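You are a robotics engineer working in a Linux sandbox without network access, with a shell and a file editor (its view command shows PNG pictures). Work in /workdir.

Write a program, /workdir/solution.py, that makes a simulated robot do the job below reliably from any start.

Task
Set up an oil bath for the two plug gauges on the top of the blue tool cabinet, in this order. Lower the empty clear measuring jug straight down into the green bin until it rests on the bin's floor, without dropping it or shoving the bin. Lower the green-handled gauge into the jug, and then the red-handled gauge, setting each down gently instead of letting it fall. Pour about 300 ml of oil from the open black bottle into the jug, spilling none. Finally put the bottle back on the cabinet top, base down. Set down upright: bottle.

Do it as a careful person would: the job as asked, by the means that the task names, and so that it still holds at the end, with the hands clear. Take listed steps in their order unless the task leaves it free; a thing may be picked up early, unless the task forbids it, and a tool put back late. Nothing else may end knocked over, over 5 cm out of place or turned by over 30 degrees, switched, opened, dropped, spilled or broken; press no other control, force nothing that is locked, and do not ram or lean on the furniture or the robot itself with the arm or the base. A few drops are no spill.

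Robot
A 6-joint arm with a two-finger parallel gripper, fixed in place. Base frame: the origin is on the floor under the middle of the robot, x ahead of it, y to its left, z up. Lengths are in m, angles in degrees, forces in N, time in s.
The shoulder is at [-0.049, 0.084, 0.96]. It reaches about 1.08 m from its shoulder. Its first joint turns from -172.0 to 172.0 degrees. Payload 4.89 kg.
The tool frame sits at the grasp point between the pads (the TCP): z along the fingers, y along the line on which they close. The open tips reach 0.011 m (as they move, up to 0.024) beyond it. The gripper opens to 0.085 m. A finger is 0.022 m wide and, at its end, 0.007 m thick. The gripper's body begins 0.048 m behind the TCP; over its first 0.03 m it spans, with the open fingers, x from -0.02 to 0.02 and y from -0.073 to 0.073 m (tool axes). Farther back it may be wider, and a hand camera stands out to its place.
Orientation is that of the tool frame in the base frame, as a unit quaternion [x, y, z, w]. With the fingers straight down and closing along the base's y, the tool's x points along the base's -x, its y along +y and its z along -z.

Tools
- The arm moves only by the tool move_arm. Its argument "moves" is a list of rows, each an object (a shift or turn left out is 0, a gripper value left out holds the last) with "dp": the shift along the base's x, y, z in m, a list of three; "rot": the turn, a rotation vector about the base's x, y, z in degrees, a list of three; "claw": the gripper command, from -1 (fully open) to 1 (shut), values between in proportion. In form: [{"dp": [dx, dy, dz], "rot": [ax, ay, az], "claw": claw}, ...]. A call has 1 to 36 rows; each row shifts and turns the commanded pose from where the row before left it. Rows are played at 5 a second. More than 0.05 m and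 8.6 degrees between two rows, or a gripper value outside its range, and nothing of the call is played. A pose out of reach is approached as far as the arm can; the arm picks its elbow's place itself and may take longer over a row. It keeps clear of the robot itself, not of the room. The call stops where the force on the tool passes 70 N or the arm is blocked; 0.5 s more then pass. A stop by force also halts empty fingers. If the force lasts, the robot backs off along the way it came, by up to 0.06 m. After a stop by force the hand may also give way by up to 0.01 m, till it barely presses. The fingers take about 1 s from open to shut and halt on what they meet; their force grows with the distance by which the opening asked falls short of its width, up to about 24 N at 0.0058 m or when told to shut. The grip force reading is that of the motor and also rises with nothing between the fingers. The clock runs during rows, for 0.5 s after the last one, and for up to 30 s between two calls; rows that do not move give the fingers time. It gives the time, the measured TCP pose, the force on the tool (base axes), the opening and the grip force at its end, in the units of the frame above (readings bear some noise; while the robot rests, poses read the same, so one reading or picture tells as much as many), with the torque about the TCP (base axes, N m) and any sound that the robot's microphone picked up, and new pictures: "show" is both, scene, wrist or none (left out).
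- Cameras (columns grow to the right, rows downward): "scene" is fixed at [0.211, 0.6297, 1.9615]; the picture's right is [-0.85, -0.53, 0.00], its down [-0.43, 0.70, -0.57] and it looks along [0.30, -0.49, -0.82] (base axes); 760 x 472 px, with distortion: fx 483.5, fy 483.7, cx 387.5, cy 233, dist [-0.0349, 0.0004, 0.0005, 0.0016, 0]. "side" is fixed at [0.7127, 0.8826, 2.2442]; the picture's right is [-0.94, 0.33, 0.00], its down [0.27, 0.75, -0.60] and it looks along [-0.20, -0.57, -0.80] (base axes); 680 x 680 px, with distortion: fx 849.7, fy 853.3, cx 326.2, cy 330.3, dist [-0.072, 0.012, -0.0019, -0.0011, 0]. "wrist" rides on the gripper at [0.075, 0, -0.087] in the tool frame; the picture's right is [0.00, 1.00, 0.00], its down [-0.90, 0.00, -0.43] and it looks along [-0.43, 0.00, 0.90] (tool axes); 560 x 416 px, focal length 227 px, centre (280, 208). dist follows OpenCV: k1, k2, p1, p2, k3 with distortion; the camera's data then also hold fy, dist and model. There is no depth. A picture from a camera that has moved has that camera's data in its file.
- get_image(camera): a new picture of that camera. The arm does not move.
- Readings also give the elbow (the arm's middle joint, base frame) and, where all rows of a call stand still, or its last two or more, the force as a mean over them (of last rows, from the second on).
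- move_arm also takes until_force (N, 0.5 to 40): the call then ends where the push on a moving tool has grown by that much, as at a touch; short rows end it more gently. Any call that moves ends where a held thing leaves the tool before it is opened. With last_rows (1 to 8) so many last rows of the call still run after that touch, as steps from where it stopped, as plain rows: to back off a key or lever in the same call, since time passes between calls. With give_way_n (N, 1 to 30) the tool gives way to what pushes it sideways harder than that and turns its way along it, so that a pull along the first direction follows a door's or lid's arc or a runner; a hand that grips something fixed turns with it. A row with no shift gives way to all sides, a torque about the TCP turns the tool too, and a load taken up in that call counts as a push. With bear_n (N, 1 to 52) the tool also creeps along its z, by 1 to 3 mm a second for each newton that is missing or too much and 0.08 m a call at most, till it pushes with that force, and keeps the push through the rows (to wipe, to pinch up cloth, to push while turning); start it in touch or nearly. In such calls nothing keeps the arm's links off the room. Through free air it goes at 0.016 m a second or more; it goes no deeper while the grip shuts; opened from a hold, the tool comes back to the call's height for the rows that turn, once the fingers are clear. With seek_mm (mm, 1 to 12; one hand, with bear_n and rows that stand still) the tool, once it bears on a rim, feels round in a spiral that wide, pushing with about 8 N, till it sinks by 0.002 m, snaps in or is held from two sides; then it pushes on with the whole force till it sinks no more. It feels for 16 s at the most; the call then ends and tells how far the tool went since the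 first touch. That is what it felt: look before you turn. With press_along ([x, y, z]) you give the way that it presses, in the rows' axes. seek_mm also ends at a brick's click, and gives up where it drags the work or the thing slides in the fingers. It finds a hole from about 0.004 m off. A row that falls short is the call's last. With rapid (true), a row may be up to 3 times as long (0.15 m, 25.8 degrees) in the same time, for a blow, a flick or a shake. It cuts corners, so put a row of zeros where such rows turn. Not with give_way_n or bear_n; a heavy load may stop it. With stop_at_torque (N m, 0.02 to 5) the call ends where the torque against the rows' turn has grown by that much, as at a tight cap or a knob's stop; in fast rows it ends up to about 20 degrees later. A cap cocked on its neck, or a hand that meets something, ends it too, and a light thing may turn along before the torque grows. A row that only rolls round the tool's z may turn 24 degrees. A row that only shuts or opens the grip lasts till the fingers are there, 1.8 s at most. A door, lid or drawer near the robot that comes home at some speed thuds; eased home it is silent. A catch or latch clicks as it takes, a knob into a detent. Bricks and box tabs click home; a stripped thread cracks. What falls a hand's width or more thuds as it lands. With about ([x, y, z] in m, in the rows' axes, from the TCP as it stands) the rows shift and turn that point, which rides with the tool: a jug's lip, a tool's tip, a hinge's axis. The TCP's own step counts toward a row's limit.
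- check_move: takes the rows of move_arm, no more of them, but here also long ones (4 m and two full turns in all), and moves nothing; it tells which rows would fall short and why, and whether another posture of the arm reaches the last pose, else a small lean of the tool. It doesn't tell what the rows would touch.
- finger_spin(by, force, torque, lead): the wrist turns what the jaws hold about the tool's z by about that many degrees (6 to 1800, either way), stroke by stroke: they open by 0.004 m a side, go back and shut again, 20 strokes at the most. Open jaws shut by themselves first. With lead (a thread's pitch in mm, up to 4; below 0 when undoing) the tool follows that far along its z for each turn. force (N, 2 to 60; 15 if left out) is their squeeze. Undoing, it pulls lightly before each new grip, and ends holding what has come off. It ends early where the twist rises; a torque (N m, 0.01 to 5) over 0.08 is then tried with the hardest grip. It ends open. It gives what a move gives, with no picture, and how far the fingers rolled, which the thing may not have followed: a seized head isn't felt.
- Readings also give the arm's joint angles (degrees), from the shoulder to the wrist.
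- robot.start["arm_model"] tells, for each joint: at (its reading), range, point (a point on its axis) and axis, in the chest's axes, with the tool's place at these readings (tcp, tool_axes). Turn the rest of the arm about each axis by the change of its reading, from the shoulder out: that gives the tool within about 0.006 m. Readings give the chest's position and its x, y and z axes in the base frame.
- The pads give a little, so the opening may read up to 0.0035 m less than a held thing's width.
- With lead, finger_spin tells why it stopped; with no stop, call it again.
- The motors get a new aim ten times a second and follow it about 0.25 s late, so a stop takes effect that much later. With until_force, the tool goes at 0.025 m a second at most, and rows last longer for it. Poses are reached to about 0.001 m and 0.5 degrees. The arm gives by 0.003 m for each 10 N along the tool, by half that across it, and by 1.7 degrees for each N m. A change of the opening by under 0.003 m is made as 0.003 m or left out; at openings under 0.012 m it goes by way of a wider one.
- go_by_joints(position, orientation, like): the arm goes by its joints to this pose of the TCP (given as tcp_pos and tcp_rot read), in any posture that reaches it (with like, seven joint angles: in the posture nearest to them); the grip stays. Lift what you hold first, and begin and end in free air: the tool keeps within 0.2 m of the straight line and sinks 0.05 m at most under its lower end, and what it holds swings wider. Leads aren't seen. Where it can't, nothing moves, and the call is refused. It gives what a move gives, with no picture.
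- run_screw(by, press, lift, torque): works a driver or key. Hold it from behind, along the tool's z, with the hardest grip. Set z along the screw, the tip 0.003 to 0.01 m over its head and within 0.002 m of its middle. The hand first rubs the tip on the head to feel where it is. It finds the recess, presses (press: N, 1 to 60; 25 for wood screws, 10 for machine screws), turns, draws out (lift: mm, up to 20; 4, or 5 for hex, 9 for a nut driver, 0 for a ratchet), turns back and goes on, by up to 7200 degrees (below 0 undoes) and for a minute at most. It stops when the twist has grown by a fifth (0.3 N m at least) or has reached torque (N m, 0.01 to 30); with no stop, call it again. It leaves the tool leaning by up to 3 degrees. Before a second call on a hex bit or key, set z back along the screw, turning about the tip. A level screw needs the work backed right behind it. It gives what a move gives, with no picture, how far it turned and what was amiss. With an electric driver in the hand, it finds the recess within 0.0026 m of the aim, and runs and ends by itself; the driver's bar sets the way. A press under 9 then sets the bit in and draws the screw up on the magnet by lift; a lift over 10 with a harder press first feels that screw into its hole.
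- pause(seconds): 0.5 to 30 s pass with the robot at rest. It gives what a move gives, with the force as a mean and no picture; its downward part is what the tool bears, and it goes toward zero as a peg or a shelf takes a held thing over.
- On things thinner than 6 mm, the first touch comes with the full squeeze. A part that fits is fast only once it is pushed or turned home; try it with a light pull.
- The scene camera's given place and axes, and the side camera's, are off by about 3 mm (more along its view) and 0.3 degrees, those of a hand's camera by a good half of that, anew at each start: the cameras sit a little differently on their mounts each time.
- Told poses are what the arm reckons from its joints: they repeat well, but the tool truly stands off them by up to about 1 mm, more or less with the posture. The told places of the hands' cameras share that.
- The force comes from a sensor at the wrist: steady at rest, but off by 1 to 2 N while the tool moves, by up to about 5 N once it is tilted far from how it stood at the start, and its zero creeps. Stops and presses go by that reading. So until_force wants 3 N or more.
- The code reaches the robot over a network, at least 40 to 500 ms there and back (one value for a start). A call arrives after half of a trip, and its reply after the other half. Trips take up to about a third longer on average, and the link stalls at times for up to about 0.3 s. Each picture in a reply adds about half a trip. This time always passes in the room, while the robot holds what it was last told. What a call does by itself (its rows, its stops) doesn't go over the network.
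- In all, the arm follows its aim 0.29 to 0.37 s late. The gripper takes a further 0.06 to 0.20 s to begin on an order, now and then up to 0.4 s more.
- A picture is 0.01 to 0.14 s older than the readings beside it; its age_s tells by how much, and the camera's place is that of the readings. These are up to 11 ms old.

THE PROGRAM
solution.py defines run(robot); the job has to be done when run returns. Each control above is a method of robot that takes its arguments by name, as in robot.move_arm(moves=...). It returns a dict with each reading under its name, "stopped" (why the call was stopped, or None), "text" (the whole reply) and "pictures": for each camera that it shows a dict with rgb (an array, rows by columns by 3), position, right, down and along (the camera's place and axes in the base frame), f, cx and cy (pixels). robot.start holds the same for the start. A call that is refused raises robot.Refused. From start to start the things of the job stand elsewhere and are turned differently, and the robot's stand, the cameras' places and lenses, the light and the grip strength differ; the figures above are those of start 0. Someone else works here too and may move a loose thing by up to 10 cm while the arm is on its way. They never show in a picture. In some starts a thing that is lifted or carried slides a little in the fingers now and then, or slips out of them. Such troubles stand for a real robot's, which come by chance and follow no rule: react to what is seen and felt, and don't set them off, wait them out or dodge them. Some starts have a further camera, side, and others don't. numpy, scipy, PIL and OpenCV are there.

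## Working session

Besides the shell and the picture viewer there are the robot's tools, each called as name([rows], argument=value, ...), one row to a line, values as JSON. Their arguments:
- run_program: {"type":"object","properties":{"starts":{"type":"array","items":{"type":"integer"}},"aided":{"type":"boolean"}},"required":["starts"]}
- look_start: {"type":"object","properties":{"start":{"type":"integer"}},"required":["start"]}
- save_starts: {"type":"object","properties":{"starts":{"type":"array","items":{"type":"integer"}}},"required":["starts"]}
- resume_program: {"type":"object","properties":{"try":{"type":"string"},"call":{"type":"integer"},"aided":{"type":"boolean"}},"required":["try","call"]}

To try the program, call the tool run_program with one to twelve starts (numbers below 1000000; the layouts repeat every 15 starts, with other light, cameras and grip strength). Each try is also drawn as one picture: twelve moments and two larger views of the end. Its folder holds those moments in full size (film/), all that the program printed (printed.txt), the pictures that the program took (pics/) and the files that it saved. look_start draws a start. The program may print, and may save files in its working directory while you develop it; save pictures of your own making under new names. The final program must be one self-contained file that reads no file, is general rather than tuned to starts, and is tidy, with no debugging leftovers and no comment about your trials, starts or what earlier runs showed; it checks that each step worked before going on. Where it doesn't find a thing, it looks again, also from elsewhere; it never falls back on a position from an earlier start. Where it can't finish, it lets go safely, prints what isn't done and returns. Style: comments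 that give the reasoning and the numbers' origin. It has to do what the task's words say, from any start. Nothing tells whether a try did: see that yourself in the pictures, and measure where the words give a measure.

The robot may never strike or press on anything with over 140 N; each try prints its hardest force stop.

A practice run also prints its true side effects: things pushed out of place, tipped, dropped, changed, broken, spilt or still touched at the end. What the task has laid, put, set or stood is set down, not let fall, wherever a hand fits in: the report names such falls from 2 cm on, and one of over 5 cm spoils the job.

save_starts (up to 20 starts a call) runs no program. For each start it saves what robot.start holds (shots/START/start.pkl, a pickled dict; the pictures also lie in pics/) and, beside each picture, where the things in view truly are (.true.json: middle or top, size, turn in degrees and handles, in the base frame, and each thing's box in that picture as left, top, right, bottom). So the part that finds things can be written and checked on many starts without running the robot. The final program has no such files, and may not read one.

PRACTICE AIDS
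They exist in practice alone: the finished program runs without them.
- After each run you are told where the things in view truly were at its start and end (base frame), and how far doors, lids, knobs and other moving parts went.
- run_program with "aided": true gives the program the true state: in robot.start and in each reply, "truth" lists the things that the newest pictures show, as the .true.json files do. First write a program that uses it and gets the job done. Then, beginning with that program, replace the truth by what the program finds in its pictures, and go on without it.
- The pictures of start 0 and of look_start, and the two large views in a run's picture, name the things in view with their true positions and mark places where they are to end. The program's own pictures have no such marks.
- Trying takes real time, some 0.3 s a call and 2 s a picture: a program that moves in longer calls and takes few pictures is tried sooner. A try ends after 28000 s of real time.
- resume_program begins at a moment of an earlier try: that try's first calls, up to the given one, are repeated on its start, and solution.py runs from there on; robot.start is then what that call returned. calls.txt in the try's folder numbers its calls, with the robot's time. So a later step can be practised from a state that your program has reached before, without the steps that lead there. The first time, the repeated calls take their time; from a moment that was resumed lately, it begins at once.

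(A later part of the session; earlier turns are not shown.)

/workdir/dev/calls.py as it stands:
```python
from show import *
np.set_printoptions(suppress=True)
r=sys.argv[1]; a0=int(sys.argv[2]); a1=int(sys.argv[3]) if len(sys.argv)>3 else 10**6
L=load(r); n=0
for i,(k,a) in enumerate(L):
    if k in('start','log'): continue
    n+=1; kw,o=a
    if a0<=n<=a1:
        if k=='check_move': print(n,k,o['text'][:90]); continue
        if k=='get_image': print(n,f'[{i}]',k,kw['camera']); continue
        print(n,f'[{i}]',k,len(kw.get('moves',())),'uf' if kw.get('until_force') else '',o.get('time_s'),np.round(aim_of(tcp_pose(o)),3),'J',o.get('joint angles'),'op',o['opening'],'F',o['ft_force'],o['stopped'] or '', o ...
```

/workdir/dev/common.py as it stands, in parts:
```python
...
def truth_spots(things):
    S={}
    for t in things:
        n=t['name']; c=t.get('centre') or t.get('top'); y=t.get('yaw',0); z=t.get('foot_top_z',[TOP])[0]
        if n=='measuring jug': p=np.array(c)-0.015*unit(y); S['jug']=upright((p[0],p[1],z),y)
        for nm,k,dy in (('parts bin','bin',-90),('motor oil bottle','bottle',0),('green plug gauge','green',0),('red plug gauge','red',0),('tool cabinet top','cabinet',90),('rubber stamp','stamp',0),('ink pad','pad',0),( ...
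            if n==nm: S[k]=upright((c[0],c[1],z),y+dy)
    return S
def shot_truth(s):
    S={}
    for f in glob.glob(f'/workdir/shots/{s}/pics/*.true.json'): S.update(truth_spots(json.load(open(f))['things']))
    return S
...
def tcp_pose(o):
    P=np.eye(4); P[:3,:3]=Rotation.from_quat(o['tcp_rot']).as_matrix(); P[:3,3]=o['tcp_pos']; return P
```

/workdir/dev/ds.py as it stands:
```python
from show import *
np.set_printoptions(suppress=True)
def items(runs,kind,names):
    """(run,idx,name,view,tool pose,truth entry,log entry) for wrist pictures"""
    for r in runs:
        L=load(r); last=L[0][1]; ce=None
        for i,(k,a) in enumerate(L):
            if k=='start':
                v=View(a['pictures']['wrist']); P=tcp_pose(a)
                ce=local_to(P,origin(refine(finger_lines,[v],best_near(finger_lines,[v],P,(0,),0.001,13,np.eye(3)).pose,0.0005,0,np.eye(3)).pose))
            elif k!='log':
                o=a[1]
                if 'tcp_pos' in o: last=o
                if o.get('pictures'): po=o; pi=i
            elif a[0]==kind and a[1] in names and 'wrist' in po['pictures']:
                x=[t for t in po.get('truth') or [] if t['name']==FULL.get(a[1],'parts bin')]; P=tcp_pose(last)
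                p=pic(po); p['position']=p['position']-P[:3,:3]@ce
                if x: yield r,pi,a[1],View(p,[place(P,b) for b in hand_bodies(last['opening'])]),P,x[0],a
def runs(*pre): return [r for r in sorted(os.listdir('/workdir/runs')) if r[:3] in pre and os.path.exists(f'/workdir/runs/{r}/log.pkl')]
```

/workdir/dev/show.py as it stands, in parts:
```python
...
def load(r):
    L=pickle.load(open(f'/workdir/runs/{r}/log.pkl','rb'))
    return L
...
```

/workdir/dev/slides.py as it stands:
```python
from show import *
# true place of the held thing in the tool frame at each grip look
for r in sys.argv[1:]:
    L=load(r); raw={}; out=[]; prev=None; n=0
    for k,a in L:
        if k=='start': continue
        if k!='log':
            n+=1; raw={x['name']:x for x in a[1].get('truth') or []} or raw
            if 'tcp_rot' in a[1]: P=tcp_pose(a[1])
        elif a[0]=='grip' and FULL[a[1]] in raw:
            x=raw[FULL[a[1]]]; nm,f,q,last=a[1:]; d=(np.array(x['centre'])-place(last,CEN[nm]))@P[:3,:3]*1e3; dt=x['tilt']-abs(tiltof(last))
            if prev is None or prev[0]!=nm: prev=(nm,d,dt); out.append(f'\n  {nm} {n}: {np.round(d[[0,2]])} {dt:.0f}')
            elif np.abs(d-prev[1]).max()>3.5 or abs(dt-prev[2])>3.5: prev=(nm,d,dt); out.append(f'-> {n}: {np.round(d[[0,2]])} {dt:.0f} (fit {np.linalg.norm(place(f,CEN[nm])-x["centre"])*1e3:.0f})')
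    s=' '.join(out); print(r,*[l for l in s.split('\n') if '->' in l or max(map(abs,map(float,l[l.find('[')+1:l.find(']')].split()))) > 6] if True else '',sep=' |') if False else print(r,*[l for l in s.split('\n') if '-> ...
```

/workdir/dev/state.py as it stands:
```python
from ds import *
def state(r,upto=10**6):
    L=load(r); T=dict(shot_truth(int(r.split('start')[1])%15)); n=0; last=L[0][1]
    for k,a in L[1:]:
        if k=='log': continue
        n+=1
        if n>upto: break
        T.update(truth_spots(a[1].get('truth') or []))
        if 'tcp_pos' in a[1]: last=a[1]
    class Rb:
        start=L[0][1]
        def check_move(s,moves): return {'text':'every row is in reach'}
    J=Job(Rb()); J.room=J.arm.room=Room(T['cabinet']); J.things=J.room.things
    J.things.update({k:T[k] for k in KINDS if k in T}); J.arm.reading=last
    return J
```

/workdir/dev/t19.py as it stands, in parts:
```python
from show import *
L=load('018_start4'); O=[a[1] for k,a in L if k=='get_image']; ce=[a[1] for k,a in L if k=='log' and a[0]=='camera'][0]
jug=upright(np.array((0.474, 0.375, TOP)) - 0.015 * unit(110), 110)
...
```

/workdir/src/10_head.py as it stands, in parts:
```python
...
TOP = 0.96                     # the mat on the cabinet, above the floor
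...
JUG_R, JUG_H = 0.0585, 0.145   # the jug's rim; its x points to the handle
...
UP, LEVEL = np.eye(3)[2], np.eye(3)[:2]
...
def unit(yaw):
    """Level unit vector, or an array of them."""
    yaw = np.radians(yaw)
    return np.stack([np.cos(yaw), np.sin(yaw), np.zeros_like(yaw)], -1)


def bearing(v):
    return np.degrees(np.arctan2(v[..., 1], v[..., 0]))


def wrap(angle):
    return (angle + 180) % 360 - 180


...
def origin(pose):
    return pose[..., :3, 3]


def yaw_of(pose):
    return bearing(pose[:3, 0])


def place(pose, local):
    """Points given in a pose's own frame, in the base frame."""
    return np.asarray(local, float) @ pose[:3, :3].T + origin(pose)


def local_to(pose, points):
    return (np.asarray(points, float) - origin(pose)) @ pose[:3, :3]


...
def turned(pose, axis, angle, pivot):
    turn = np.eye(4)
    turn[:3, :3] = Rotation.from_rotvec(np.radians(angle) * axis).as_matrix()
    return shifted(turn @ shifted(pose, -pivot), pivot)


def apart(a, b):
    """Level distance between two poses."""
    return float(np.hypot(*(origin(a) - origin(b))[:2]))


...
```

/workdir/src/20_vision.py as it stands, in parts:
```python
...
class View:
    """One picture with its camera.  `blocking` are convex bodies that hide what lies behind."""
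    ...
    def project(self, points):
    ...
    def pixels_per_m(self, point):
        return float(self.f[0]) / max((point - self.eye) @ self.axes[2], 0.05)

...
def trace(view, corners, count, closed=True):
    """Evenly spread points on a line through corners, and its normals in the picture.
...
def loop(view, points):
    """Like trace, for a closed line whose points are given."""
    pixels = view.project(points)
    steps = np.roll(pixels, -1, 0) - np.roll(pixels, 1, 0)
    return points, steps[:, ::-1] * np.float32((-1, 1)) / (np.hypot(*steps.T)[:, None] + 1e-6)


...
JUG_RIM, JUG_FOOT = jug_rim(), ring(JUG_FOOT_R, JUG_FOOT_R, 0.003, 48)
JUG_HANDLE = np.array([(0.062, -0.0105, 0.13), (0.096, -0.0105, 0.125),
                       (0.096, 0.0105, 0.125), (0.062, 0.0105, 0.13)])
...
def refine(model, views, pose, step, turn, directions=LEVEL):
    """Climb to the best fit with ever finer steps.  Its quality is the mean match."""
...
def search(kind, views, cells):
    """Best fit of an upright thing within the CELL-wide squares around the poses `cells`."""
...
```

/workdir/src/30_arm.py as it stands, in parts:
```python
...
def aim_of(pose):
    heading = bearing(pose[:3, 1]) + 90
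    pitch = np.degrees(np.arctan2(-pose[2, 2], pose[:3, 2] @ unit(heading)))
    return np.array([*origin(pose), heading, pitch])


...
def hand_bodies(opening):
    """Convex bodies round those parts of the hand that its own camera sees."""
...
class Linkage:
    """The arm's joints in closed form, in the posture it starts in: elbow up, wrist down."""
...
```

```bash
cd /workdir && cat > dev/t30.py <<'E'
from state import *
import re
np.set_printoptions(suppress=True,precision=3,linewidth=160)
def joints(lk,poses):
    x, z = poses[:, :3, 0], poses[:, :3, 2]
    centre = origin(poses) - lk.hand * z - lk.shoulder
    q1 = bearing(centre) - np.degrees(np.arcsin((lk.aside / np.hypot(centre[:, 0], centre[:, 1])).clip(0, 1)))
    ahead, left = unit(q1), unit(q1 + 90)
    fifth = np.cross(z, left); bent = np.linalg.norm(fifth, axis=1); fifth /= np.maximum(bent, 1e-6)[:, None]
    wrist = centre - lk.wrist * fifth - lk.aside * left; span = np.linalg.norm(wrist, axis=1)
    fv=lambda v: np.degrees(np.arctan2((v * ahead).sum(1), v[:, 2]))
    facing=lambda side,a,b: np.degrees(np.arccos(((a * a + b * b - side * side) / (2 * a * b)).clip(-1, 1)))
    q2 = fv(wrist) - facing(lk.fore, lk.upper, span); q3 = 180 - facing(span, lk.upper, lk.fore)
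    q4 = wrap(q2 + q3 - fv(fifth)) + 90
    q6 = np.degrees(np.arctan2((np.cross(x, fifth) * z).sum(1), -(x * fifth).sum(1)))
    q5=np.degrees(np.arccos(-(z*left).sum(1)))
    return np.stack([q1,q2,q3,q4,q5,q6],1)
if __name__=='__main__':
  seen=set()
  for r in sorted(os.listdir('runs')):
    if not r.startswith('020'): continue
    L=load(r); last=L[0][1]; lk=Linkage(last)
    for k,a in L[1:]:
        if k=='log': continue
        if k=='check_move':
            m=re.search(r'\(row (\d+): ([^;(]*)',a[1]['text'])
            if m:
                P=tcp_pose(last); prev=P
                for row in a[0]['moves'][:int(m[1])]:
                    prev=P; P=P.copy(); P[:3,3]+=row['dp']; P[:3,:3]=Rotation.from_rotvec(row['rot'],degrees=True).as_matrix()@P[:3,:3]
                q=joints(lk,np.array([prev,P])); key=(r,tuple(np.round(q[1]/15)))
                if key not in seen: seen.add(key); print(r[4:],m[2][:30],np.round(aim_of(P),2),np.round(q[0]),np.round(q[1]))
        elif 'tcp_pos' in a[1]: last=a[1]
E
python dev/t30.py | cut -c1-190
```

```text
start11 the arm would meet the robot's [ 0.22 -0.15  1.33 59.76 38.  ] [-78. -13.  75.  12. 104.  12.] [-104.  -16.   77.   10.  103.   10.]
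start11 the arm would meet the robot's [ 0.22 -0.15  1.24 59.76 38.  ] [-78. -17.  92.  24. 104.  12.] [-104.  -21.   94.   23.  103.   10.]
start12 the arm would meet the robot's [  0.48   0.06   1.17 -67.19  19.97] [ 19.   5.  99.  57.  30. -39.] [ 21.  -8. 118. 115.  20. -94.]
start12 the arm would meet the robot's [  0.48   0.06   1.21 -67.19  19.97] [ 19.   4.  96.  54.  30. -39.] [ 21. -10. 113. 108.  20. -94.]
start12 the arm would meet the robot's [  0.5    0.22   1.27 -41.01  19.97] [ 33.   0.  96.  72.  22. -63.] [  36.   -4.  106.  133.   24. -123.]
start12 the arm would meet the robot's [  0.5    0.22   1.2  -41.01  19.97] [ 33.   1. 102.  78.  22. -63.] [  36.   -2.  114.  144.   24. -123.]
start12 the arm would meet the robot's [  0.53   0.11   1.21 -67.19  19.97] [ 21.  10.  90.  51.  31. -37.] [ 25.   0. 102.  97.  20. -84.]
start12 the arm would meet the robot's [  0.53   0.11   1.17 -67.19  19.97] [ 21.  10.  93.  54.  31. -37.] [ 25.   2. 107. 104.  20. -84.]
start12 the arm would meet the robot's [ 0.12 -0.13  1.27 85.54 38.  ] [-79. -18.  91.  21.  81.  -6.] [-105.  -19.   88.   18.   81.   -6.]
start12 the arm would meet the robot's [ 0.18 -0.1   1.28 82.47 19.97] [-61.  -6.  88.  12. 103.   5.] [-97. -14.  92.   8.  90.   1.]
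start12 the arm would meet the robot's [ 0.1  -0.13  1.3  85.54 38.  ] [-84. -19.  88.  19.  78.  -9.] [-110.  -17.   84.   16.   78.   -9.]
start12 the arm would meet the robot's [ 0.1  -0.13  1.3  85.7  19.97] [-82. -12.  91.  10.  77.  -4.] [-108.  -11.   87.    7.   77.   -4.]
start12 the arm would meet the robot's [ 0.16 -0.11  1.3  82.47 19.97] [-64.  -7.  87.   9. 101.   4.] [-101.  -14.   89.    5.   87.   -1.]
start13 joint 6 at its end  [ 0.38 -0.02  1.24  1.66 38.  ] [ -16.  -46.  128.  133.   81. -173.] [-91. -63. 115.  48. 142.  86.]
start13 joint 6 at its end  [ 0.38 -0.02  1.33  1.66 38.  ] [ -16.  -43.  114.  122.   81. -173.] [-91. -55.  99.  41. 142.  86.]
start13 the arm would meet the robot's [  0.43   0.02   1.24 -56.42  20.16] [ 19.  -4.  95.  56.  25. -53.] [  16.  -23.  126.  142.   26. -132.]
start13 the arm would meet the robot's [  0.43   0.02   1.18 -56.42  20.16] [ 19.  -3. 106.  68.  25. -53.] [  16.  -19.  134.  153.   26. -132.]
start13 joint 6 at its end  [  0.53  -0.02   1.33 -27.51  38.  ] [-34. -22. 105. 129. 117. 156.] [ -12.  -24.  106.  133.   78. -171.]
start13 joint 6 at its end  [  0.53  -0.02   1.24 -27.51  38.  ] [-34. -23. 118. 142. 117. 156.] [ -12.  -24.  119.  146.   78. -171.]
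start14 joint 3 at its end  [  0.39   0.63   1.33 134.68 118.65] [ 56.  26.  32.  51.  62. 103.] [ 60.  47.   0.  39.  63. 108.]
start2 the arm would meet the robot's [  0.52   0.2    1.24 -56.3   35.23] [  33.   -6.  114.  153.   33. -140.] [ 31.  -1.  92.  95.  35. -95.]
start2 the arm would meet the robot's [  0.5    0.14   1.24 -33.5   20.  ] [  24.   -8.  103.  107.   34. -105.] [  25.  -12.  123.  165.   37. -151.]
start2 the arm would meet the robot's [ 0.31 -0.16  1.33 60.04 19.67] [-90. -10.  95.  17. 118.  11.] [-90.  -8.  79.   4. 118.  11.]
start2 joint 6 at its end  [  0.54  -0.1    1.24 -36.    20.73] [-58. -40. 137. 159. 132. 161.] [ -20.  -19.  128.  178.   75. -174.]
start2 joint 6 at its end  [  0.54  -0.1    1.24 -36.14  38.  ] [-50. -37. 124. 132. 119. 155.] [ -22.  -22.  118.  148.   79. -171.]
start2 joint 6 at its end  [  0.53  -0.1    1.24 -50.13  38.  ] [-43. -36. 125. 138. 107. 167.] [ -15.  -18.  115.  143.   63. -156.]
start2 joint 6 at its end  [  0.53  -0.1    1.24 -49.99  20.56] [-48. -39. 137. 166. 114. 171.] [ -11.  -14.  125.  175.   54. -164.]
start2 joint 6 at its end  [  0.58  -0.09   1.24 -45.15  38.  ] [-39. -30. 122. 143. 106. 168.] [ -14.  -12.  111.  147.   66. -159.]
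start2 joint 6 at its end  [  0.55   0.01   1.33 -11.76  38.  ] [-42. -22. 103. 119. 128. 143.] [-16. -24. 106. 135.  93. 178.]
start2 joint 6 at its end  [  0.55   0.01   1.33 -11.66  21.03] [-48. -25. 116. 146. 142. 151.] [-16. -26. 118. 162.  95. 179.]
start2 joint 6 at its end  [  0.55   0.01   1.24 -11.66  21.03] [-48. -22. 128. 160. 142. 151.] [-16. -23. 130. 176.  95. 179.]
start2 joint 6 at its end  [  0.63   0.07   1.33 -11.66  21.03] [-17. -15. 112. 163. 115. 170.] [  -3.  -12.  110.  166.   82. -177.]
start2 joint 6 at its end  [  0.63   0.07   1.24 -11.66  21.03] [-17. -12. 123. 178. 115. 170.] [  -3.   -8.  120.  181.   82. -177.]
start2 joint 6 at its end  [  0.58   0.09   1.18 -16.87  21.02] [-10. -11. 122. 180.  99. 177.] [   3.   -7.  129.  190.   71. -172.]
start3 joint 6 at its end  [  0.43  -0.04   1.33 -28.88  38.  ] [   5.  -18.   99.  110.   45. -129.] [ -25.  -39.  113.  125.   87. -178.]
start3 joint 6 at its end  [  0.43  -0.04   1.24 -28.88  38.  ] [   5.  -19.  112.  123.   45. -129.] [ -25.  -42.  127.  137.   87. -178.]
start3 the arm would meet the robot's [  0.49   0.     1.24 -58.54  19.88] [ 16.   7.  84.  57.  24. -54.] [  11.  -15.  122.  152.   28. -138.]
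start3 the arm would meet the robot's [  0.49   0.     1.33 -58.54  19.88] [ 16.   8.  69.  44.  24. -54.] [  11.  -17.  111.  138.   28. -138.]
start3 the arm would meet the robot's [  0.55   0.05   1.15 -63.48  19.88] [ 16.  10. 101.  78.  24. -54.] [  17.    2.  118.  145.   22. -117.]
start3 the arm would meet the robot's [  0.55   0.05   1.18 -63.48  19.88] [ 16.  10. 101.  78.  24. -54.] [  17.    0.  115.  140.   22. -117.]
start3 the arm would meet the robot's [  0.58   0.08   1.24 -58.54  19.88] [ 18.  14.  74.  51.  25. -50.] [  18.    0.  107.  140.   24. -125.]
start3 the arm would meet the robot's [  0.58   0.08   1.33 -58.54  19.88] [ 18.  16.  58.  37.  25. -50.] [  18.   -2.   96.  127.   24. -125.]
start3 joint 6 at its end  [  0.41  -0.05   1.26 -28.88  38.  ] [   5.  -21.  112.  121.   45. -129.] [-31. -47. 125. 130.  92. 179.]
start3 joint 6 at its end  [  0.41  -0.05   1.33 -28.88  38.  ] [   5.  -20.  100.  109.   45. -129.] [-31. -44. 114. 122.  92. 179.]
start3 joint 6 at its end  [  0.41  -0.05   1.21 -28.88  38.  ] [   5.  -20.  121.  131.   45. -129.] [-31. -48. 132. 136.  92. 179.]
start6 the arm would meet the robot's [  0.45   0.04   1.24 -43.09  20.  ] [  13.  -18.  111.  109.   35. -110.] [  14.  -23.  130.  162.   38. -152.]
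start6 joint 6 at its end  [  0.46  -0.05   1.24 -16.15  38.  ] [  -1.  -24.  119.  138.   59. -152.] [-37. -41. 126. 135. 106. 167.]
start6 joint 6 at its end  [  0.46  -0.05   1.33 -16.15  38.  ] [  -1.  -24.  105.  125.   59. -152.] [-37. -39. 112. 124. 106. 167.]
start6 joint 6 at its end  [  0.46  -0.05   1.24 -16.12  20.24] [   4.  -20.  129.  171.   48. -161.] [-42. -45. 139. 162. 114. 171.]
start6 joint 6 at its end  [  0.46  -0.05   1.18 -16.15  38.  ] [  -1.  -22.  129.  151.   59. -152.] [-37. -41. 135. 144. 106. 167.]
start6 joint 6 at its end  [  0.46  -0.05   1.33 -16.12  20.24] [   4.  -23.  117.  156.   48. -161.] [-42. -45. 126. 149. 114. 171.]
start6 joint 6 at its end  [  0.46  -0.05   1.18 -16.12  20.24] [   4.  -14.  137.  186.   48. -161.] [-42. -43. 148. 172. 114. 171.]
start6 joint 6 at its end  [  0.46  -0.05   1.25 -16.15  38.  ] [  -1.  -24.  119.  138.   59. -152.] [-39. -43. 126. 133. 108. 166.]
start6 joint 6 at its end  [  0.46  -0.05   1.33 -16.15  38.  ] [  -1.  -24.  105.  125.   59. -152.] [-39. -40. 113. 122. 108. 166.]
start6 joint 6 at its end  [  0.46  -0.05   1.19 -16.15  38.  ] [  -1.  -22.  129.  151.   59. -152.] [-39. -43. 135. 141. 108. 166.]
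start6 joint 6 at its end  [  0.45  -0.05   1.25 -16.12  20.24] [   4.  -20.  129.  171.   48. -161.] [-48. -50. 138. 154. 120. 168.]
start6 joint 6 at its end  [  0.44  -0.05   1.26 -16.12  20.24] [   4.  -20.  129.  171.   48. -161.] [-52. -53. 138. 150. 124. 166.]
start6 joint 6 at its end  [  0.44  -0.05   1.33 -16.12  20.24] [   4.  -23.  117.  156.   48. -161.] [-52. -51. 127. 141. 124. 166.]
start6 joint 6 at its end  [  0.44  -0.05   1.2  -16.12  20.24] [   4.  -14.  137.  186.   48. -161.] [-52. -54. 146. 158. 124. 166.]
start8 joint 6 at its end  [ 0.46 -0.01  1.33 -8.27 38.  ] [   3.  -19.  102.  130.   64. -157.] [-35. -40. 112. 121. 111. 163.]
start8 joint 6 at its end  [ 0.46 -0.01  1.24 -8.27 38.  ] [   3.  -19.  115.  143.   64. -157.] [-35. -43. 126. 133. 111. 163.]
start8 joint 6 at its end  [ 0.46 -0.01  1.24 -8.26 20.29] [   7.  -15.  125.  175.   54. -165.] [-43. -47. 139. 158. 122. 167.]
start8 joint 6 at its end  [ 0.46 -0.01  1.33 -8.26 20.29] [   7.  -18.  114.  161.   54. -165.] [-43. -46. 126. 146. 122. 167.]
start8 joint 6 at its end  [ 0.46 -0.01  1.18 -8.27 38.  ] [   3.  -16.  126.  156.   64. -157.] [-35. -43. 135. 141. 111. 163.]
start8 joint 6 at its end  [ 0.46 -0.01  1.18 -8.26 20.29] [   7.   -8.  134.  190.   54. -165.] [-43. -46. 148. 168. 122. 167.]
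start8 joint 6 at its end  [ 0.46 -0.02  1.33 -8.27 38.  ] [   3.  -19.  102.  130.   64. -157.] [-37. -41. 113. 120. 112. 161.]
start8 joint 6 at its end  [ 0.46 -0.02  1.25 -8.26 20.29] [   7.  -15.  125.  175.   54. -165.] [-46. -50. 139. 154. 125. 165.]
start8 the arm would meet the robot's [ 0.18 -0.24  1.29 59.7  38.  ] [-86.  -4.  74.  19.  93.   3.] [-106.   -7.   76.   18.  101.    9.]
start8 joint 6 at its end  [ 0.45 -0.02  1.33 -8.27 38.  ] [   3.  -19.  102.  130.   64. -157.] [-39. -43. 113. 118. 114. 160.]
start8 joint 6 at its end  [ 0.45 -0.02  1.25 -8.26 20.29] [   7.  -15.  125.  175.   54. -165.] [-49. -53. 138. 149. 128. 163.]
start8 joint 6 at its end  [ 0.45 -0.02  1.33 -8.26 20.29] [   7.  -18.  114.  161.   54. -165.] [-49. -51. 127. 140. 128. 163.]
start8 the arm would meet the robot's [ 0.15 -0.24  1.32 59.7  38.  ] [-90.  -4.  72.  16.  90.   0.] [-110.   -5.   70.   14.   98.    7.]
start8 joint 6 at its end  [ 0.44 -0.02  1.26 -8.26 20.29] [   7.  -15.  125.  175.   54. -165.] [-54. -56. 138. 143. 132. 160.]
start8 joint 6 at its end  [ 0.44 -0.02  1.2  -8.27 38.  ] [   3.  -16.  126.  156.   64. -157.] [-42. -49. 134. 131. 116. 158.]
```

```bash
cd /workdir && python dev/slides.py $(ls runs | grep ^020) | cut -c1-260; python dev/calls.py 020_start14 14 34 | cut -c1-200; python - <<'E'
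import sys; sys.path.insert(0,'dev')
from show import *
for r in sorted(os.listdir('runs')):
    if r.startswith('020'):
        L=load(r); print(r, max(a[1].get('grip_force',0) for k,a in L[1:] if k!='log'), end='; ')
E
```

```text
020_start10 |  jug 26: [1. 1.] 1 -> 29: [-2.  6.] 5 (fit 3) -> 33: [-2.  6.] -1 (fit 2)  |  bottle 131: [-1.  6.] -0 -> 160: [-0. -1.] 1 (fit 2) -> 173: [-0. -2.] -11 (fit 3)
020_start11 |  bottle 129: [-1. -3.] -0 -> 144: [-1. -4.] -6 (fit 3)
020_start12
020_start13
020_start14 |  jug 26: [1. 0.] -0 -> 29: [-25.  38.] 31 (fit 10) -> 33: [-27.  38.] -22 (fit 108) -> 39: [-28.  39.] 32 (fit 9) -> 43: [-28.  39.] -21 (fit 110) -> 49: [-33.  42.] 36 (fit 20)
020_start2 |  bottle 133: [-1.  0.] -0 -> 137: [-4.  6.] -3 (fit 2) -> 177: [-1.  0.] -0 (fit 6) -> 181: [-4.  6.] -3 (fit 6) -> 205: [-0.  1.] 1 (fit 4)
020_start3 |  bottle 129: [1. 6.] -0 -> 136: [-3.  6.] -2 (fit 4) -> 156: [-1. -5.] 1 (fit 6)
020_start5
020_start6 |  bottle 126: [-1.  6.] -0 -> 130: [-6.  6.] -3 (fit 5) -> 154: [-0. -0.] -0 (fit 4)
020_start7
020_start8 |  bottle 125: [-1.  6.] 1 -> 129: [-6.  6.] -4 (fit 3) -> 152: [-2. -2.] -0 (fit 1)
020_start9
14 [15] move_arm 10  22.9 [  0.203   0.483   1.252 224.543  97.818] J [59.0, -3.2, 0.0, 79.3, 83.6, 92.0, 14.4] op 0.0853 F [0.5, 0.3, -0.3]  
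15 [16] get_image wrist
16 [18] move_arm 2  25.3 [  0.203   0.482   1.252 224.553  97.756] J [58.9, -3.3, 0.0, 79.4, 83.7, 91.8, 14.3] op 0.0452 F [0.6, 0.0, 0.1]  
17 check_move every row is in reach
18 [20] move_arm 16  29.6 [  0.126   0.59    1.207 -48.158  89.791] J [70.7, 12.8, 0.0, 66.1, 78.9, 90.2, -61.1] op 0.0452 F [0.2, 0.5, -0.1]  
19 [21] get_image wrist
20 [23] move_arm 14 uf 33.8 [  0.126   0.59    1.142 -48.158  89.942] J [70.6, 11.6, 0.0, 77.2, 88.9, 90.1, -61.1] op 0.0452 F [-0.4, -0.2, 0.7]  
21 [24] get_image wrist
22 [26] move_arm 1 uf 35.4 [  0.125   0.59    1.142 -48.157  90.314] J [70.5, 11.8, 0.0, 77.0, 88.7, 89.6, -61.2] op 0.0452 F [-0.2, -0.3, 0.4]  
23 [27] move_arm 13 uf 38.9 [  0.125   0.59    1.082 -48.262  89.942] J [70.7, 12.1, 0.0, 85.4, 97.7, 90.1, -61.0] op 0.0452 F [0.0, -0.6, -0.1]  
24 [28] move_arm 2  40.5 [  0.125   0.59    1.082 -48.262  90.047] J [70.7, 12.1, 0.0, 85.4, 97.7, 90.1, -61.0] op 0.022 F [-0.2, -0.5, 0.2]  
25 [29] move_arm 4  42.1 [  0.125   0.59    1.122 -47.797  90.105] J [70.7, 11.8, 0.0, 80.0, 91.7, 89.9, -61.6] op 0.022 F [0.3, -0.4, -1.9]  
26 [30] get_image wrist
27 check_move every row is in reach
28 [33] move_arm 23  48.3 [  0.569   0.382   1.33  224.773  89.807] J [24.8, 31.1, 0.0, 19.6, 50.5, 90.3, -19.9] op 0.022 F [-0.1, -0.2, -1.9]  
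29 [34] get_image wrist
30 check_move every row is in reach
31 [38] move_arm 27  55.8 [ 0.485  0.373  1.244 47.136 63.053] J [22.9, -6.0, 0.0, 90.8, 109.7, 79.4, 158.1] op 0.022 F [0.5, 0.6, -2.0]  
32 [39] get_image scene
33 [42] get_image wrist
34 [45] move_arm 28 uf 64.4 [  0.477   0.366   1.222  47.135 118.625] J [30.7, 28.9, 0.0, 38.8, 40.1, 97.8, 165.6] op 0.022 F [0.0, -1.8, -0.9]  
020_start10 27.4; 020_start11 35.6; 020_start12 27.2; 020_start13 43.5; 020_start14 20.3; 020_start2 38.4; 020_start3 41.3; 020_start5 27.4; 020_start6 37.3; 020_start7 24.9; 020_start8 24.4; 020_start9 32.3; 
```

```bash
cd /workdir && cat dev/ds.py dev/t24.py dev/show.py dev/ov.py; nproc; du -sh runs
```

```text
from show import *
np.set_printoptions(suppress=True)
def items(runs,kind,names):
    """(run,idx,name,view,tool pose,truth entry,log entry) for wrist pictures"""
    for r in runs:
        L=load(r); last=L[0][1]; ce=None
        for i,(k,a) in enumerate(L):
            if k=='start':
                v=View(a['pictures']['wrist']); P=tcp_pose(a)
                ce=local_to(P,origin(refine(finger_lines,[v],best_near(finger_lines,[v],P,(0,),0.001,13,np.eye(3)).pose,0.0005,0,np.eye(3)).pose))
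            elif k!='log':
                o=a[1]
                if 'tcp_pos' in o: last=o
                if o.get('pictures'): po=o; pi=i
            elif a[0]==kind and a[1] in names and 'wrist' in po['pictures']:
                x=[t for t in po.get('truth') or [] if t['name']==FULL.get(a[1],'parts bin')]; P=tcp_pose(last)
                p=pic(po); p['position']=p['position']-P[:3,:3]@ce
                if x: yield r,pi,a[1],View(p,[place(P,b) for b in hand_bodies(last['opening'])]),P,x[0],a
def runs(*pre): return [r for r in sorted(os.listdir('/workdir/runs')) if r[:3] in pre and os.path.exists(f'/workdir/runs/{r}/log.pkl')]
from state import *
r='020_start7'; L=load(r); ce=[a[1] for kk,a in L if kk=='log' and a[0]=='camera'][0]; T=shot_truth(7)['jug']
for i,(k,a) in enumerate(L[:26]):
    if k in('log','start'): continue
    if 'tcp_rot' in a[1]: last=a[1]
    if k=='get_image' and 'wrist' in a[1]['pictures'] and i>4:
        P=tcp_pose(last); p=pic(a[1]); p['position']=np.array(p['position'])-P[:3,:3]@ce
        v=View(p,[place(P,b) for b in hand_bodies(last['opening'])])
        for turn in (0,180):
            f=refine(jug_lines,[v],turned(T,UP,turn,origin(T)),.001,2)
            parts=[match(lambda vv,pp:[l],[v],f.pose,np.zeros((1,3)),.0005) for l in jug_lines(v,f.pose)]
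            sp=match(lambda vv,pp:[(jug_lines(vv,pp)[0][0][50:71],jug_lines(vv,pp)[0][1][50:71],'light','ridge',.06)],[v],f.pose,np.zeros((1,3)),.0005)
            print(i,turn,'%.1f'%f.total,['%.1f/%d'%(t[0],s[0]) for t,s in parts+[sp]],err('jug',f.pose,T))
        if i==16: cv2.imwrite('dev/m.png',overlay(p,v,[(jug_lines,T)],6)[330:1450,1500:2300,::-1])
from common import *
np.set_printoptions(suppress=True)
def load(r):
    L=pickle.load(open(f'/workdir/runs/{r}/log.pkl','rb'))
    return L
def pic(o,c='wrist'):
    p=dict(o['pictures'][c]); p['rgb']=cv2.imdecode(p['rgb'],1) if p['rgb'].ndim<3 else p['rgb']; return p
def tiltof(P): return np.degrees(np.arctan2(P[:3,2]@unit(bearing(P[:3,1])-90),P[2,2]))
CEN={'jug':(0.015,0,.0725),'bottle':(0,0,.1113),'green':(0,0,.0485),'red':(0,0,.0485)}
FULL={'jug':'measuring jug','bottle':'motor oil bottle','green':'green plug gauge','red':'red plug gauge'}
if __name__=='__main__':
  for r in sys.argv[2:]:
    L=load(r); T={}; raw={}; t=0; n=0; print('==',r); mode=sys.argv[1]
    for i,(k,a) in enumerate(L):
        if k=='start': T.update(truth_spots(a.get('truth') or []))
        elif k!='log':
            n+=1; o=a[1]; t=o.get('time_s',t); T.update(truth_spots(o.get('truth') or [])); raw.update({x['name']:x for x in o.get('truth') or []})
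            if o.get('stopped') and 'as was asked' not in o['stopped']: print(n,t,'STOP',o['stopped'])
            if o.get('pictures'): cam=list(o['pictures'])[0][0]; pi=i
        elif a[0]=='sight' and 's' in mode:
            nm,same,other,last=a[1:]; f=other if other['total']>1.15*same['total'] else same
            print(n,f'[{pi}]',cam,'sight',nm,'%.2f/%.2f'%(same['quality'],other['quality']),'moved %.0f'%(apart(f['pose'],last)*1e3),err(nm,f['pose'],T[nm]) if nm in T else '')
        elif a[0]=='grip' and 'g' in mode:
            nm,f,q,last=a[1:]; x=raw.get(FULL[nm])
            print(n,f'[{pi}]','grip',nm,'%.2f'%q,'tilt %.1f nominal %.1f'%(tiltof(f),tiltof(last)),'d',np.round((place(f,CEN[nm])-place(last,CEN[nm]))*1e3),*(('true',x['tilt'],np.round((place(f,CEN[nm])-x['centre'])*1e3)) if x else ()))
        elif a[0] not in('sight','grip') and (a[0][0] in mode):
            print(n,t,*[np.round(x,4 if isinstance(x,np.ndarray) or abs(x)<1 else 1) if isinstance(x,(float,np.ndarray)) else x for x in a])
# ov.py run idx... : pictures with the logged fits that follow them
from show import *
r=sys.argv[1]; ims=[]; cache={}
for a in sys.argv[2:]:
    if '_' in a: r=a; continue
    L=cache.setdefault(r,None) or cache.__setitem__(r,load(r)) or cache[r]
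    i=int(a); o=L[i][1][1]; p=pic(o,list(o['pictures'])[0]); v=View(p); items=[]
    for k,x in L[i+1:]:
        if k!='log': break
        if x[0]=='grip': items.append((KINDS[x[1]].model,x[2]))
        if x[0]=='sight':
            f=x[3] if x[3]['total']>(1.15 if x[0]=='sight' else 1.2)*x[2]['total'] else x[2]
            items.append((KINDS[x[1]].model,f['pose']))
    ims.append(cv2.resize(overlay(p,v,items,2),(896,666),interpolation=cv2.INTER_AREA))
if len(ims)%2 and len(ims)>1: ims.append(ims[0]*0)
cv2.imwrite('dev/m.png',np.vstack([np.hstack(ims[i:i+2]) for i in range(0,len(ims),2)])[...,::-1])
2
1.4G	runs
```

```bash
cd /workdir && cat > dev/mkjug.py <<'E'
from ds import *
out=[]
for r in runs('015','016','017','018','020'):
    L=load(r); ce=[a[1] for kk,a in L if kk=='log' and a[0]=='camera']
    if not ce: continue
    ce=ce[0]; last=L[0][1]; T=dict(shot_truth(int(r.split('start')[1])%15))
    for i,(k,a) in enumerate(L):
        if k in('log','start'): continue
        o=a[1]
        if 'tcp_rot' in o: last=o
        if k=='get_image' and 'wrist' in o['pictures']:
            tj=[t for t in o.get('truth') or [] if t['name']=='measuring jug']
            if not tj or tj[0].get('tilt',0)>1: continue
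            J=truth_spots(tj)['jug']
            if origin(J)[2]>TOP+.01: continue
            P=tcp_pose(last); p=dict(o['pictures']['wrist']); p['position']=np.array(p['position'])-P[:3,:3]@ce
            nxt=[x for kk,x in L[i+1:i+5] if kk=='log']
            j=i+1; tags=[]
            while j<len(L) and L[j][0]=='log': tags.append(tuple(L[j][1][:2]) if L[j][1][0] in('sight','grip') else L[j][1][0]); j+=1
            if ('sight','jug') in tags or i<14: out.append(dict(r=r,i=i,p=p,P=P,op=last['opening'],J=J,tags=tags))
pickle.dump(out,open('dev/jugs.pkl','wb')); print(len(out))
E
python dev/mkjug.py; cat > dev/t31.py <<'E'
from ds import *
D=pickle.load(open('dev/jugs.pkl','rb'))
def view(d):
    p=dict(d['p']); p['rgb']=cv2.imdecode(p['rgb'],1); d['pic']=p
    return View(p,[place(d['P'],b) for b in hand_bodies(d['op'])])
if __name__=='__main__':
    ims=[]
    for d in D[int(sys.argv[1])::int(sys.argv[2])][:12]:
        v=view(d); c=v.project(place(d['J'],(0.015,0,.1))); s=int(.125*v.pixels_per_m(place(d['J'],(0,0,.12))))
        im=cv2.getRectSubPix(d['pic']['rgb'],(2*s,2*s),tuple(map(float,c))); im=cv2.resize(im,(400,400),interpolation=cv2.INTER_CUBIC); im=(255*(im/255.)**.7).astype(np.uint8)
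        cv2.putText(im,f"{d['r'][4:]} {d['i']}",(5,15),0,.5,(255,255,0)); ims.append(im)
    cv2.imwrite('dev/m.png',np.vstack([np.hstack(ims[i:i+4]) for i in range(0,12,4)])[...,::-1])
E
python dev/t31.py 3 13
```

```text
230
```

View /workdir/dev/m.png

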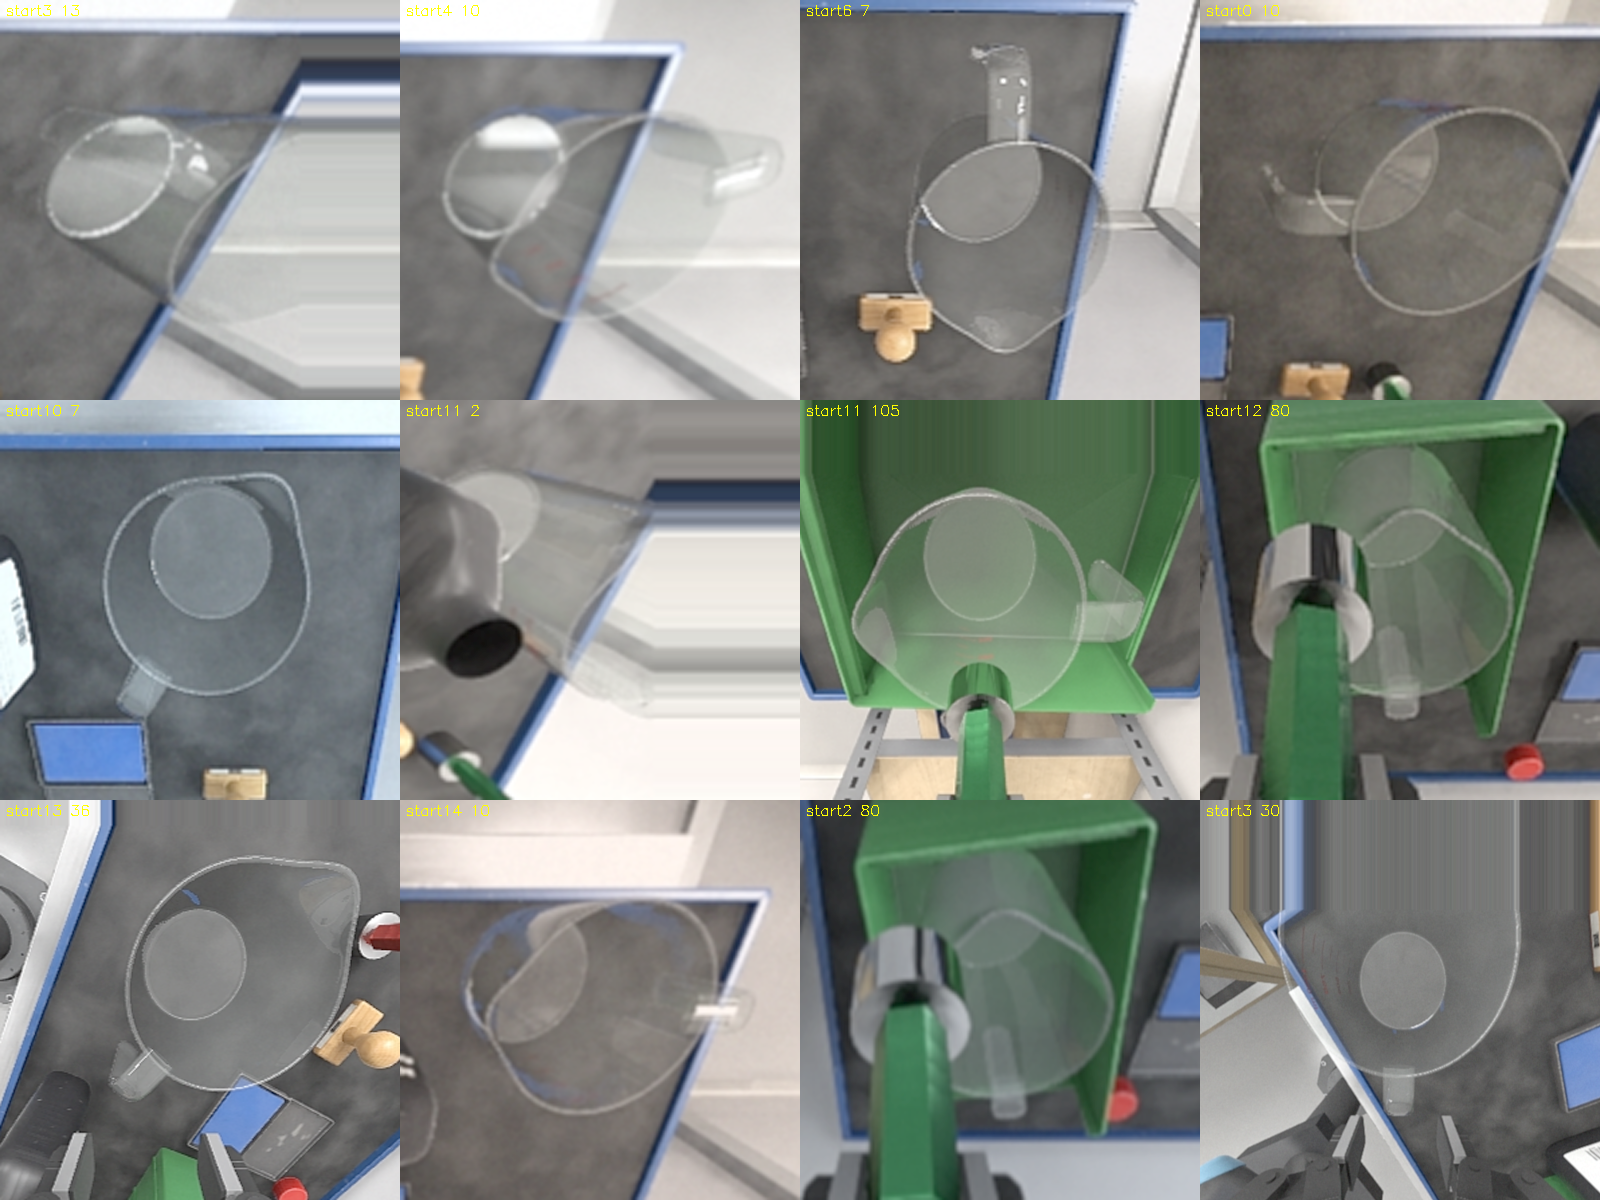

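```bash
cd /workdir && cat > dev/t32.py <<'E'
from t31 import *
base=jug_lines
def through(view,pose,pts):
    eye=local_to(pose,view.eye); p=local_to(pose,pts)
    q=p+(eye-p)*((JUG_H-p[:,2])/(eye[2]-p[:,2]))[:,None]
    return np.hypot(q[:,0],q[:,1])<JUG_R-0.003
def mk(mouth=True,spout=1,handle=24,ridgefoot=False):
    def lines(view,pose):
        rim=loop(view,place(pose,JUG_RIM)); foot=loop(view,place(pose,JUG_FOOT))
        m=through(view,pose,foot[0]) if mouth else np.ones(48,bool)
        out=[(*rim,'light','ridge',.06),(foot[0][m],foot[1][m],'light','inside',.1)]
        if ridgefoot: out.append((foot[0][~m],foot[1][~m],'light','ridge',.06))
        out+= [(rim[0][50:71],rim[1][50:71],'light','ridge',.06)]*(spout-1)
        if handle: out.append((*trace(view,place(pose,JUG_HANDLE),handle,closed=False),'light','inside',.1))
        return out
    return lines
V={'base':base,'mouth':mk(),'mouth+ridge':mk(ridgefoot=True),'m+r+sp3':mk(spout=3,ridgefoot=True),'m+r+sp3-h':mk(spout=3,handle=0,ridgefoot=True)}
if __name__=='__main__':
  S=[d for d in D if ('sight','jug') in d['tags'] and ('grip','green') not in d['tags'] and ('grip','red') not in d['tags'] and ('grip','bottle') not in d['tags']]
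  print(len(S)); R={k:[] for k in V}
  for d in S:
    v=view(d)
    for k,m in V.items():
        a,b=(refine(m,[v],turned(d['J'],UP,t,origin(d['J'])),.003,2) for t in (0,180))
        R[k].append((a.total/b.total,apart(a.pose,d['J'])*1e3,abs(wrap(yaw_of(a.pose)-yaw_of(d['J']))),a.quality))
  for k,x in R.items():
    x=np.array(x); print(k,'ratio',np.round(np.percentile(x[:,0],[0,3,10,25,50]),2),'pos',np.round(np.percentile(x[:,1],[50,90,100]),1),'yaw',np.round(np.percentile(x[:,2],[50,90,100]),1),'q',np.round(np.percentile(x[:,3],[0,10,50]),2))
    print('   ',[(S[i]['r'][4:],S[i]['i'],round(x[i,0],2)) for i in np.argsort(x[:,0])[:7]])
E
python dev/t32.py
```

```text
95
base ratio [0.92 0.99 1.05 1.27 1.43] pos [1.1 2.1 2.9] yaw [1.  3.4 6.5] q [0.25 0.32 0.42]
    [('start7', 92, np.float64(0.92)), ('start7', 24, np.float64(0.94)), ('start7', 58, np.float64(0.98)), ('start7', 41, np.float64(0.99)), ('start7', 75, np.float64(1.0)), ('start7', 21, np.float64(1.02)), ('start7', 89, np.float64(1.02))]
mouth ratio [0.92 0.99 1.05 1.29 1.42] pos [1.1 2.1 2.9] yaw [1.2 3.2 5.5] q [0.25 0.33 0.46]
    [('start7', 92, np.float64(0.92)), ('start7', 24, np.float64(0.94)), ('start7', 58, np.float64(0.98)), ('start7', 41, np.float64(0.99)), ('start7', 75, np.float64(1.0)), ('start7', 21, np.float64(1.02)), ('start7', 89, np.float64(1.02))]
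mouth+ridge ratio [0.92 0.99 1.05 1.29 1.42] pos [1.1 1.9 2.9] yaw [1.2 3.  5.8] q [0.25 0.32 0.43]
    [('start7', 92, np.float64(0.92)), ('start7', 24, np.float64(0.94)), ('start7', 58, np.float64(0.98)), ('start7', 41, np.float64(0.99)), ('start7', 75, np.float64(1.0)), ('start7', 21, np.float64(1.02)), ('start7', 89, np.float64(1.02))]
m+r+sp3 ratio [0.99 1.17 1.26 1.4  1.53] pos [1.2 2.7 3.2] yaw [0.8 2.4 4. ] q [0.25 0.33 0.44]
    [('start4', 21, np.float64(0.99)), ('start5', 21, np.float64(1.11)), ('start7', 67, np.float64(1.16)), ('start7', 50, np.float64(1.17)), ('start7', 16, np.float64(1.18)), ('start7', 33, np.float64(1.18)), ('start7', 84, np.float64(1.2))]
m+r+sp3-h ratio [0.97 1.06 1.11 1.25 1.37] pos [1.2 2.7 3.2] yaw [1.5 3.7 5.5] q [0.17 0.33 0.42]
    [('start4', 21, np.float64(0.97)), ('start2', 21, np.float64(1.01)), ('start5', 21, np.float64(1.05)), ('start4', 24, np.float64(1.06)), ('start5', 24, np.float64(1.08)), ('start8', 21, np.float64(1.08)), ('start11', 37, np.float64(1.08))]
```

```bash
cd /workdir && cat > dev/t33.py <<'E'
from t31 import *
ims=[]
for r,i in [('020_start7',92),('020_start7',24),('020_start7',21),('020_start7',16),('018_start4',21),('020_start5',21),('020_start2',21),('020_start7',67)]:
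    d=[d for d in D if d['r'][4:]==r[4:] and d['i']==i][-1]
    v=view(d); c=v.project(place(d['J'],(0.015,0,.1))); s=int(.125*v.pixels_per_m(place(d['J'],(0,0,.12))))
    im=cv2.getRectSubPix(d['pic']['rgb'],(2*s,2*s),tuple(map(float,c))); im=cv2.resize(im,(400,400),interpolation=cv2.INTER_CUBIC); im=(255*(im/255.)**.7).astype(np.uint8)
    cv2.putText(im,f"{d['r'][4:]} {d['i']}",(5,15),0,.5,(255,255,0)); ims.append(im)
cv2.imwrite('dev/m.png',np.vstack([np.hstack(ims[i:i+4]) for i in range(0,8,4)])[...,::-1])
E
python dev/t33.py
```

```text
(no output)
```

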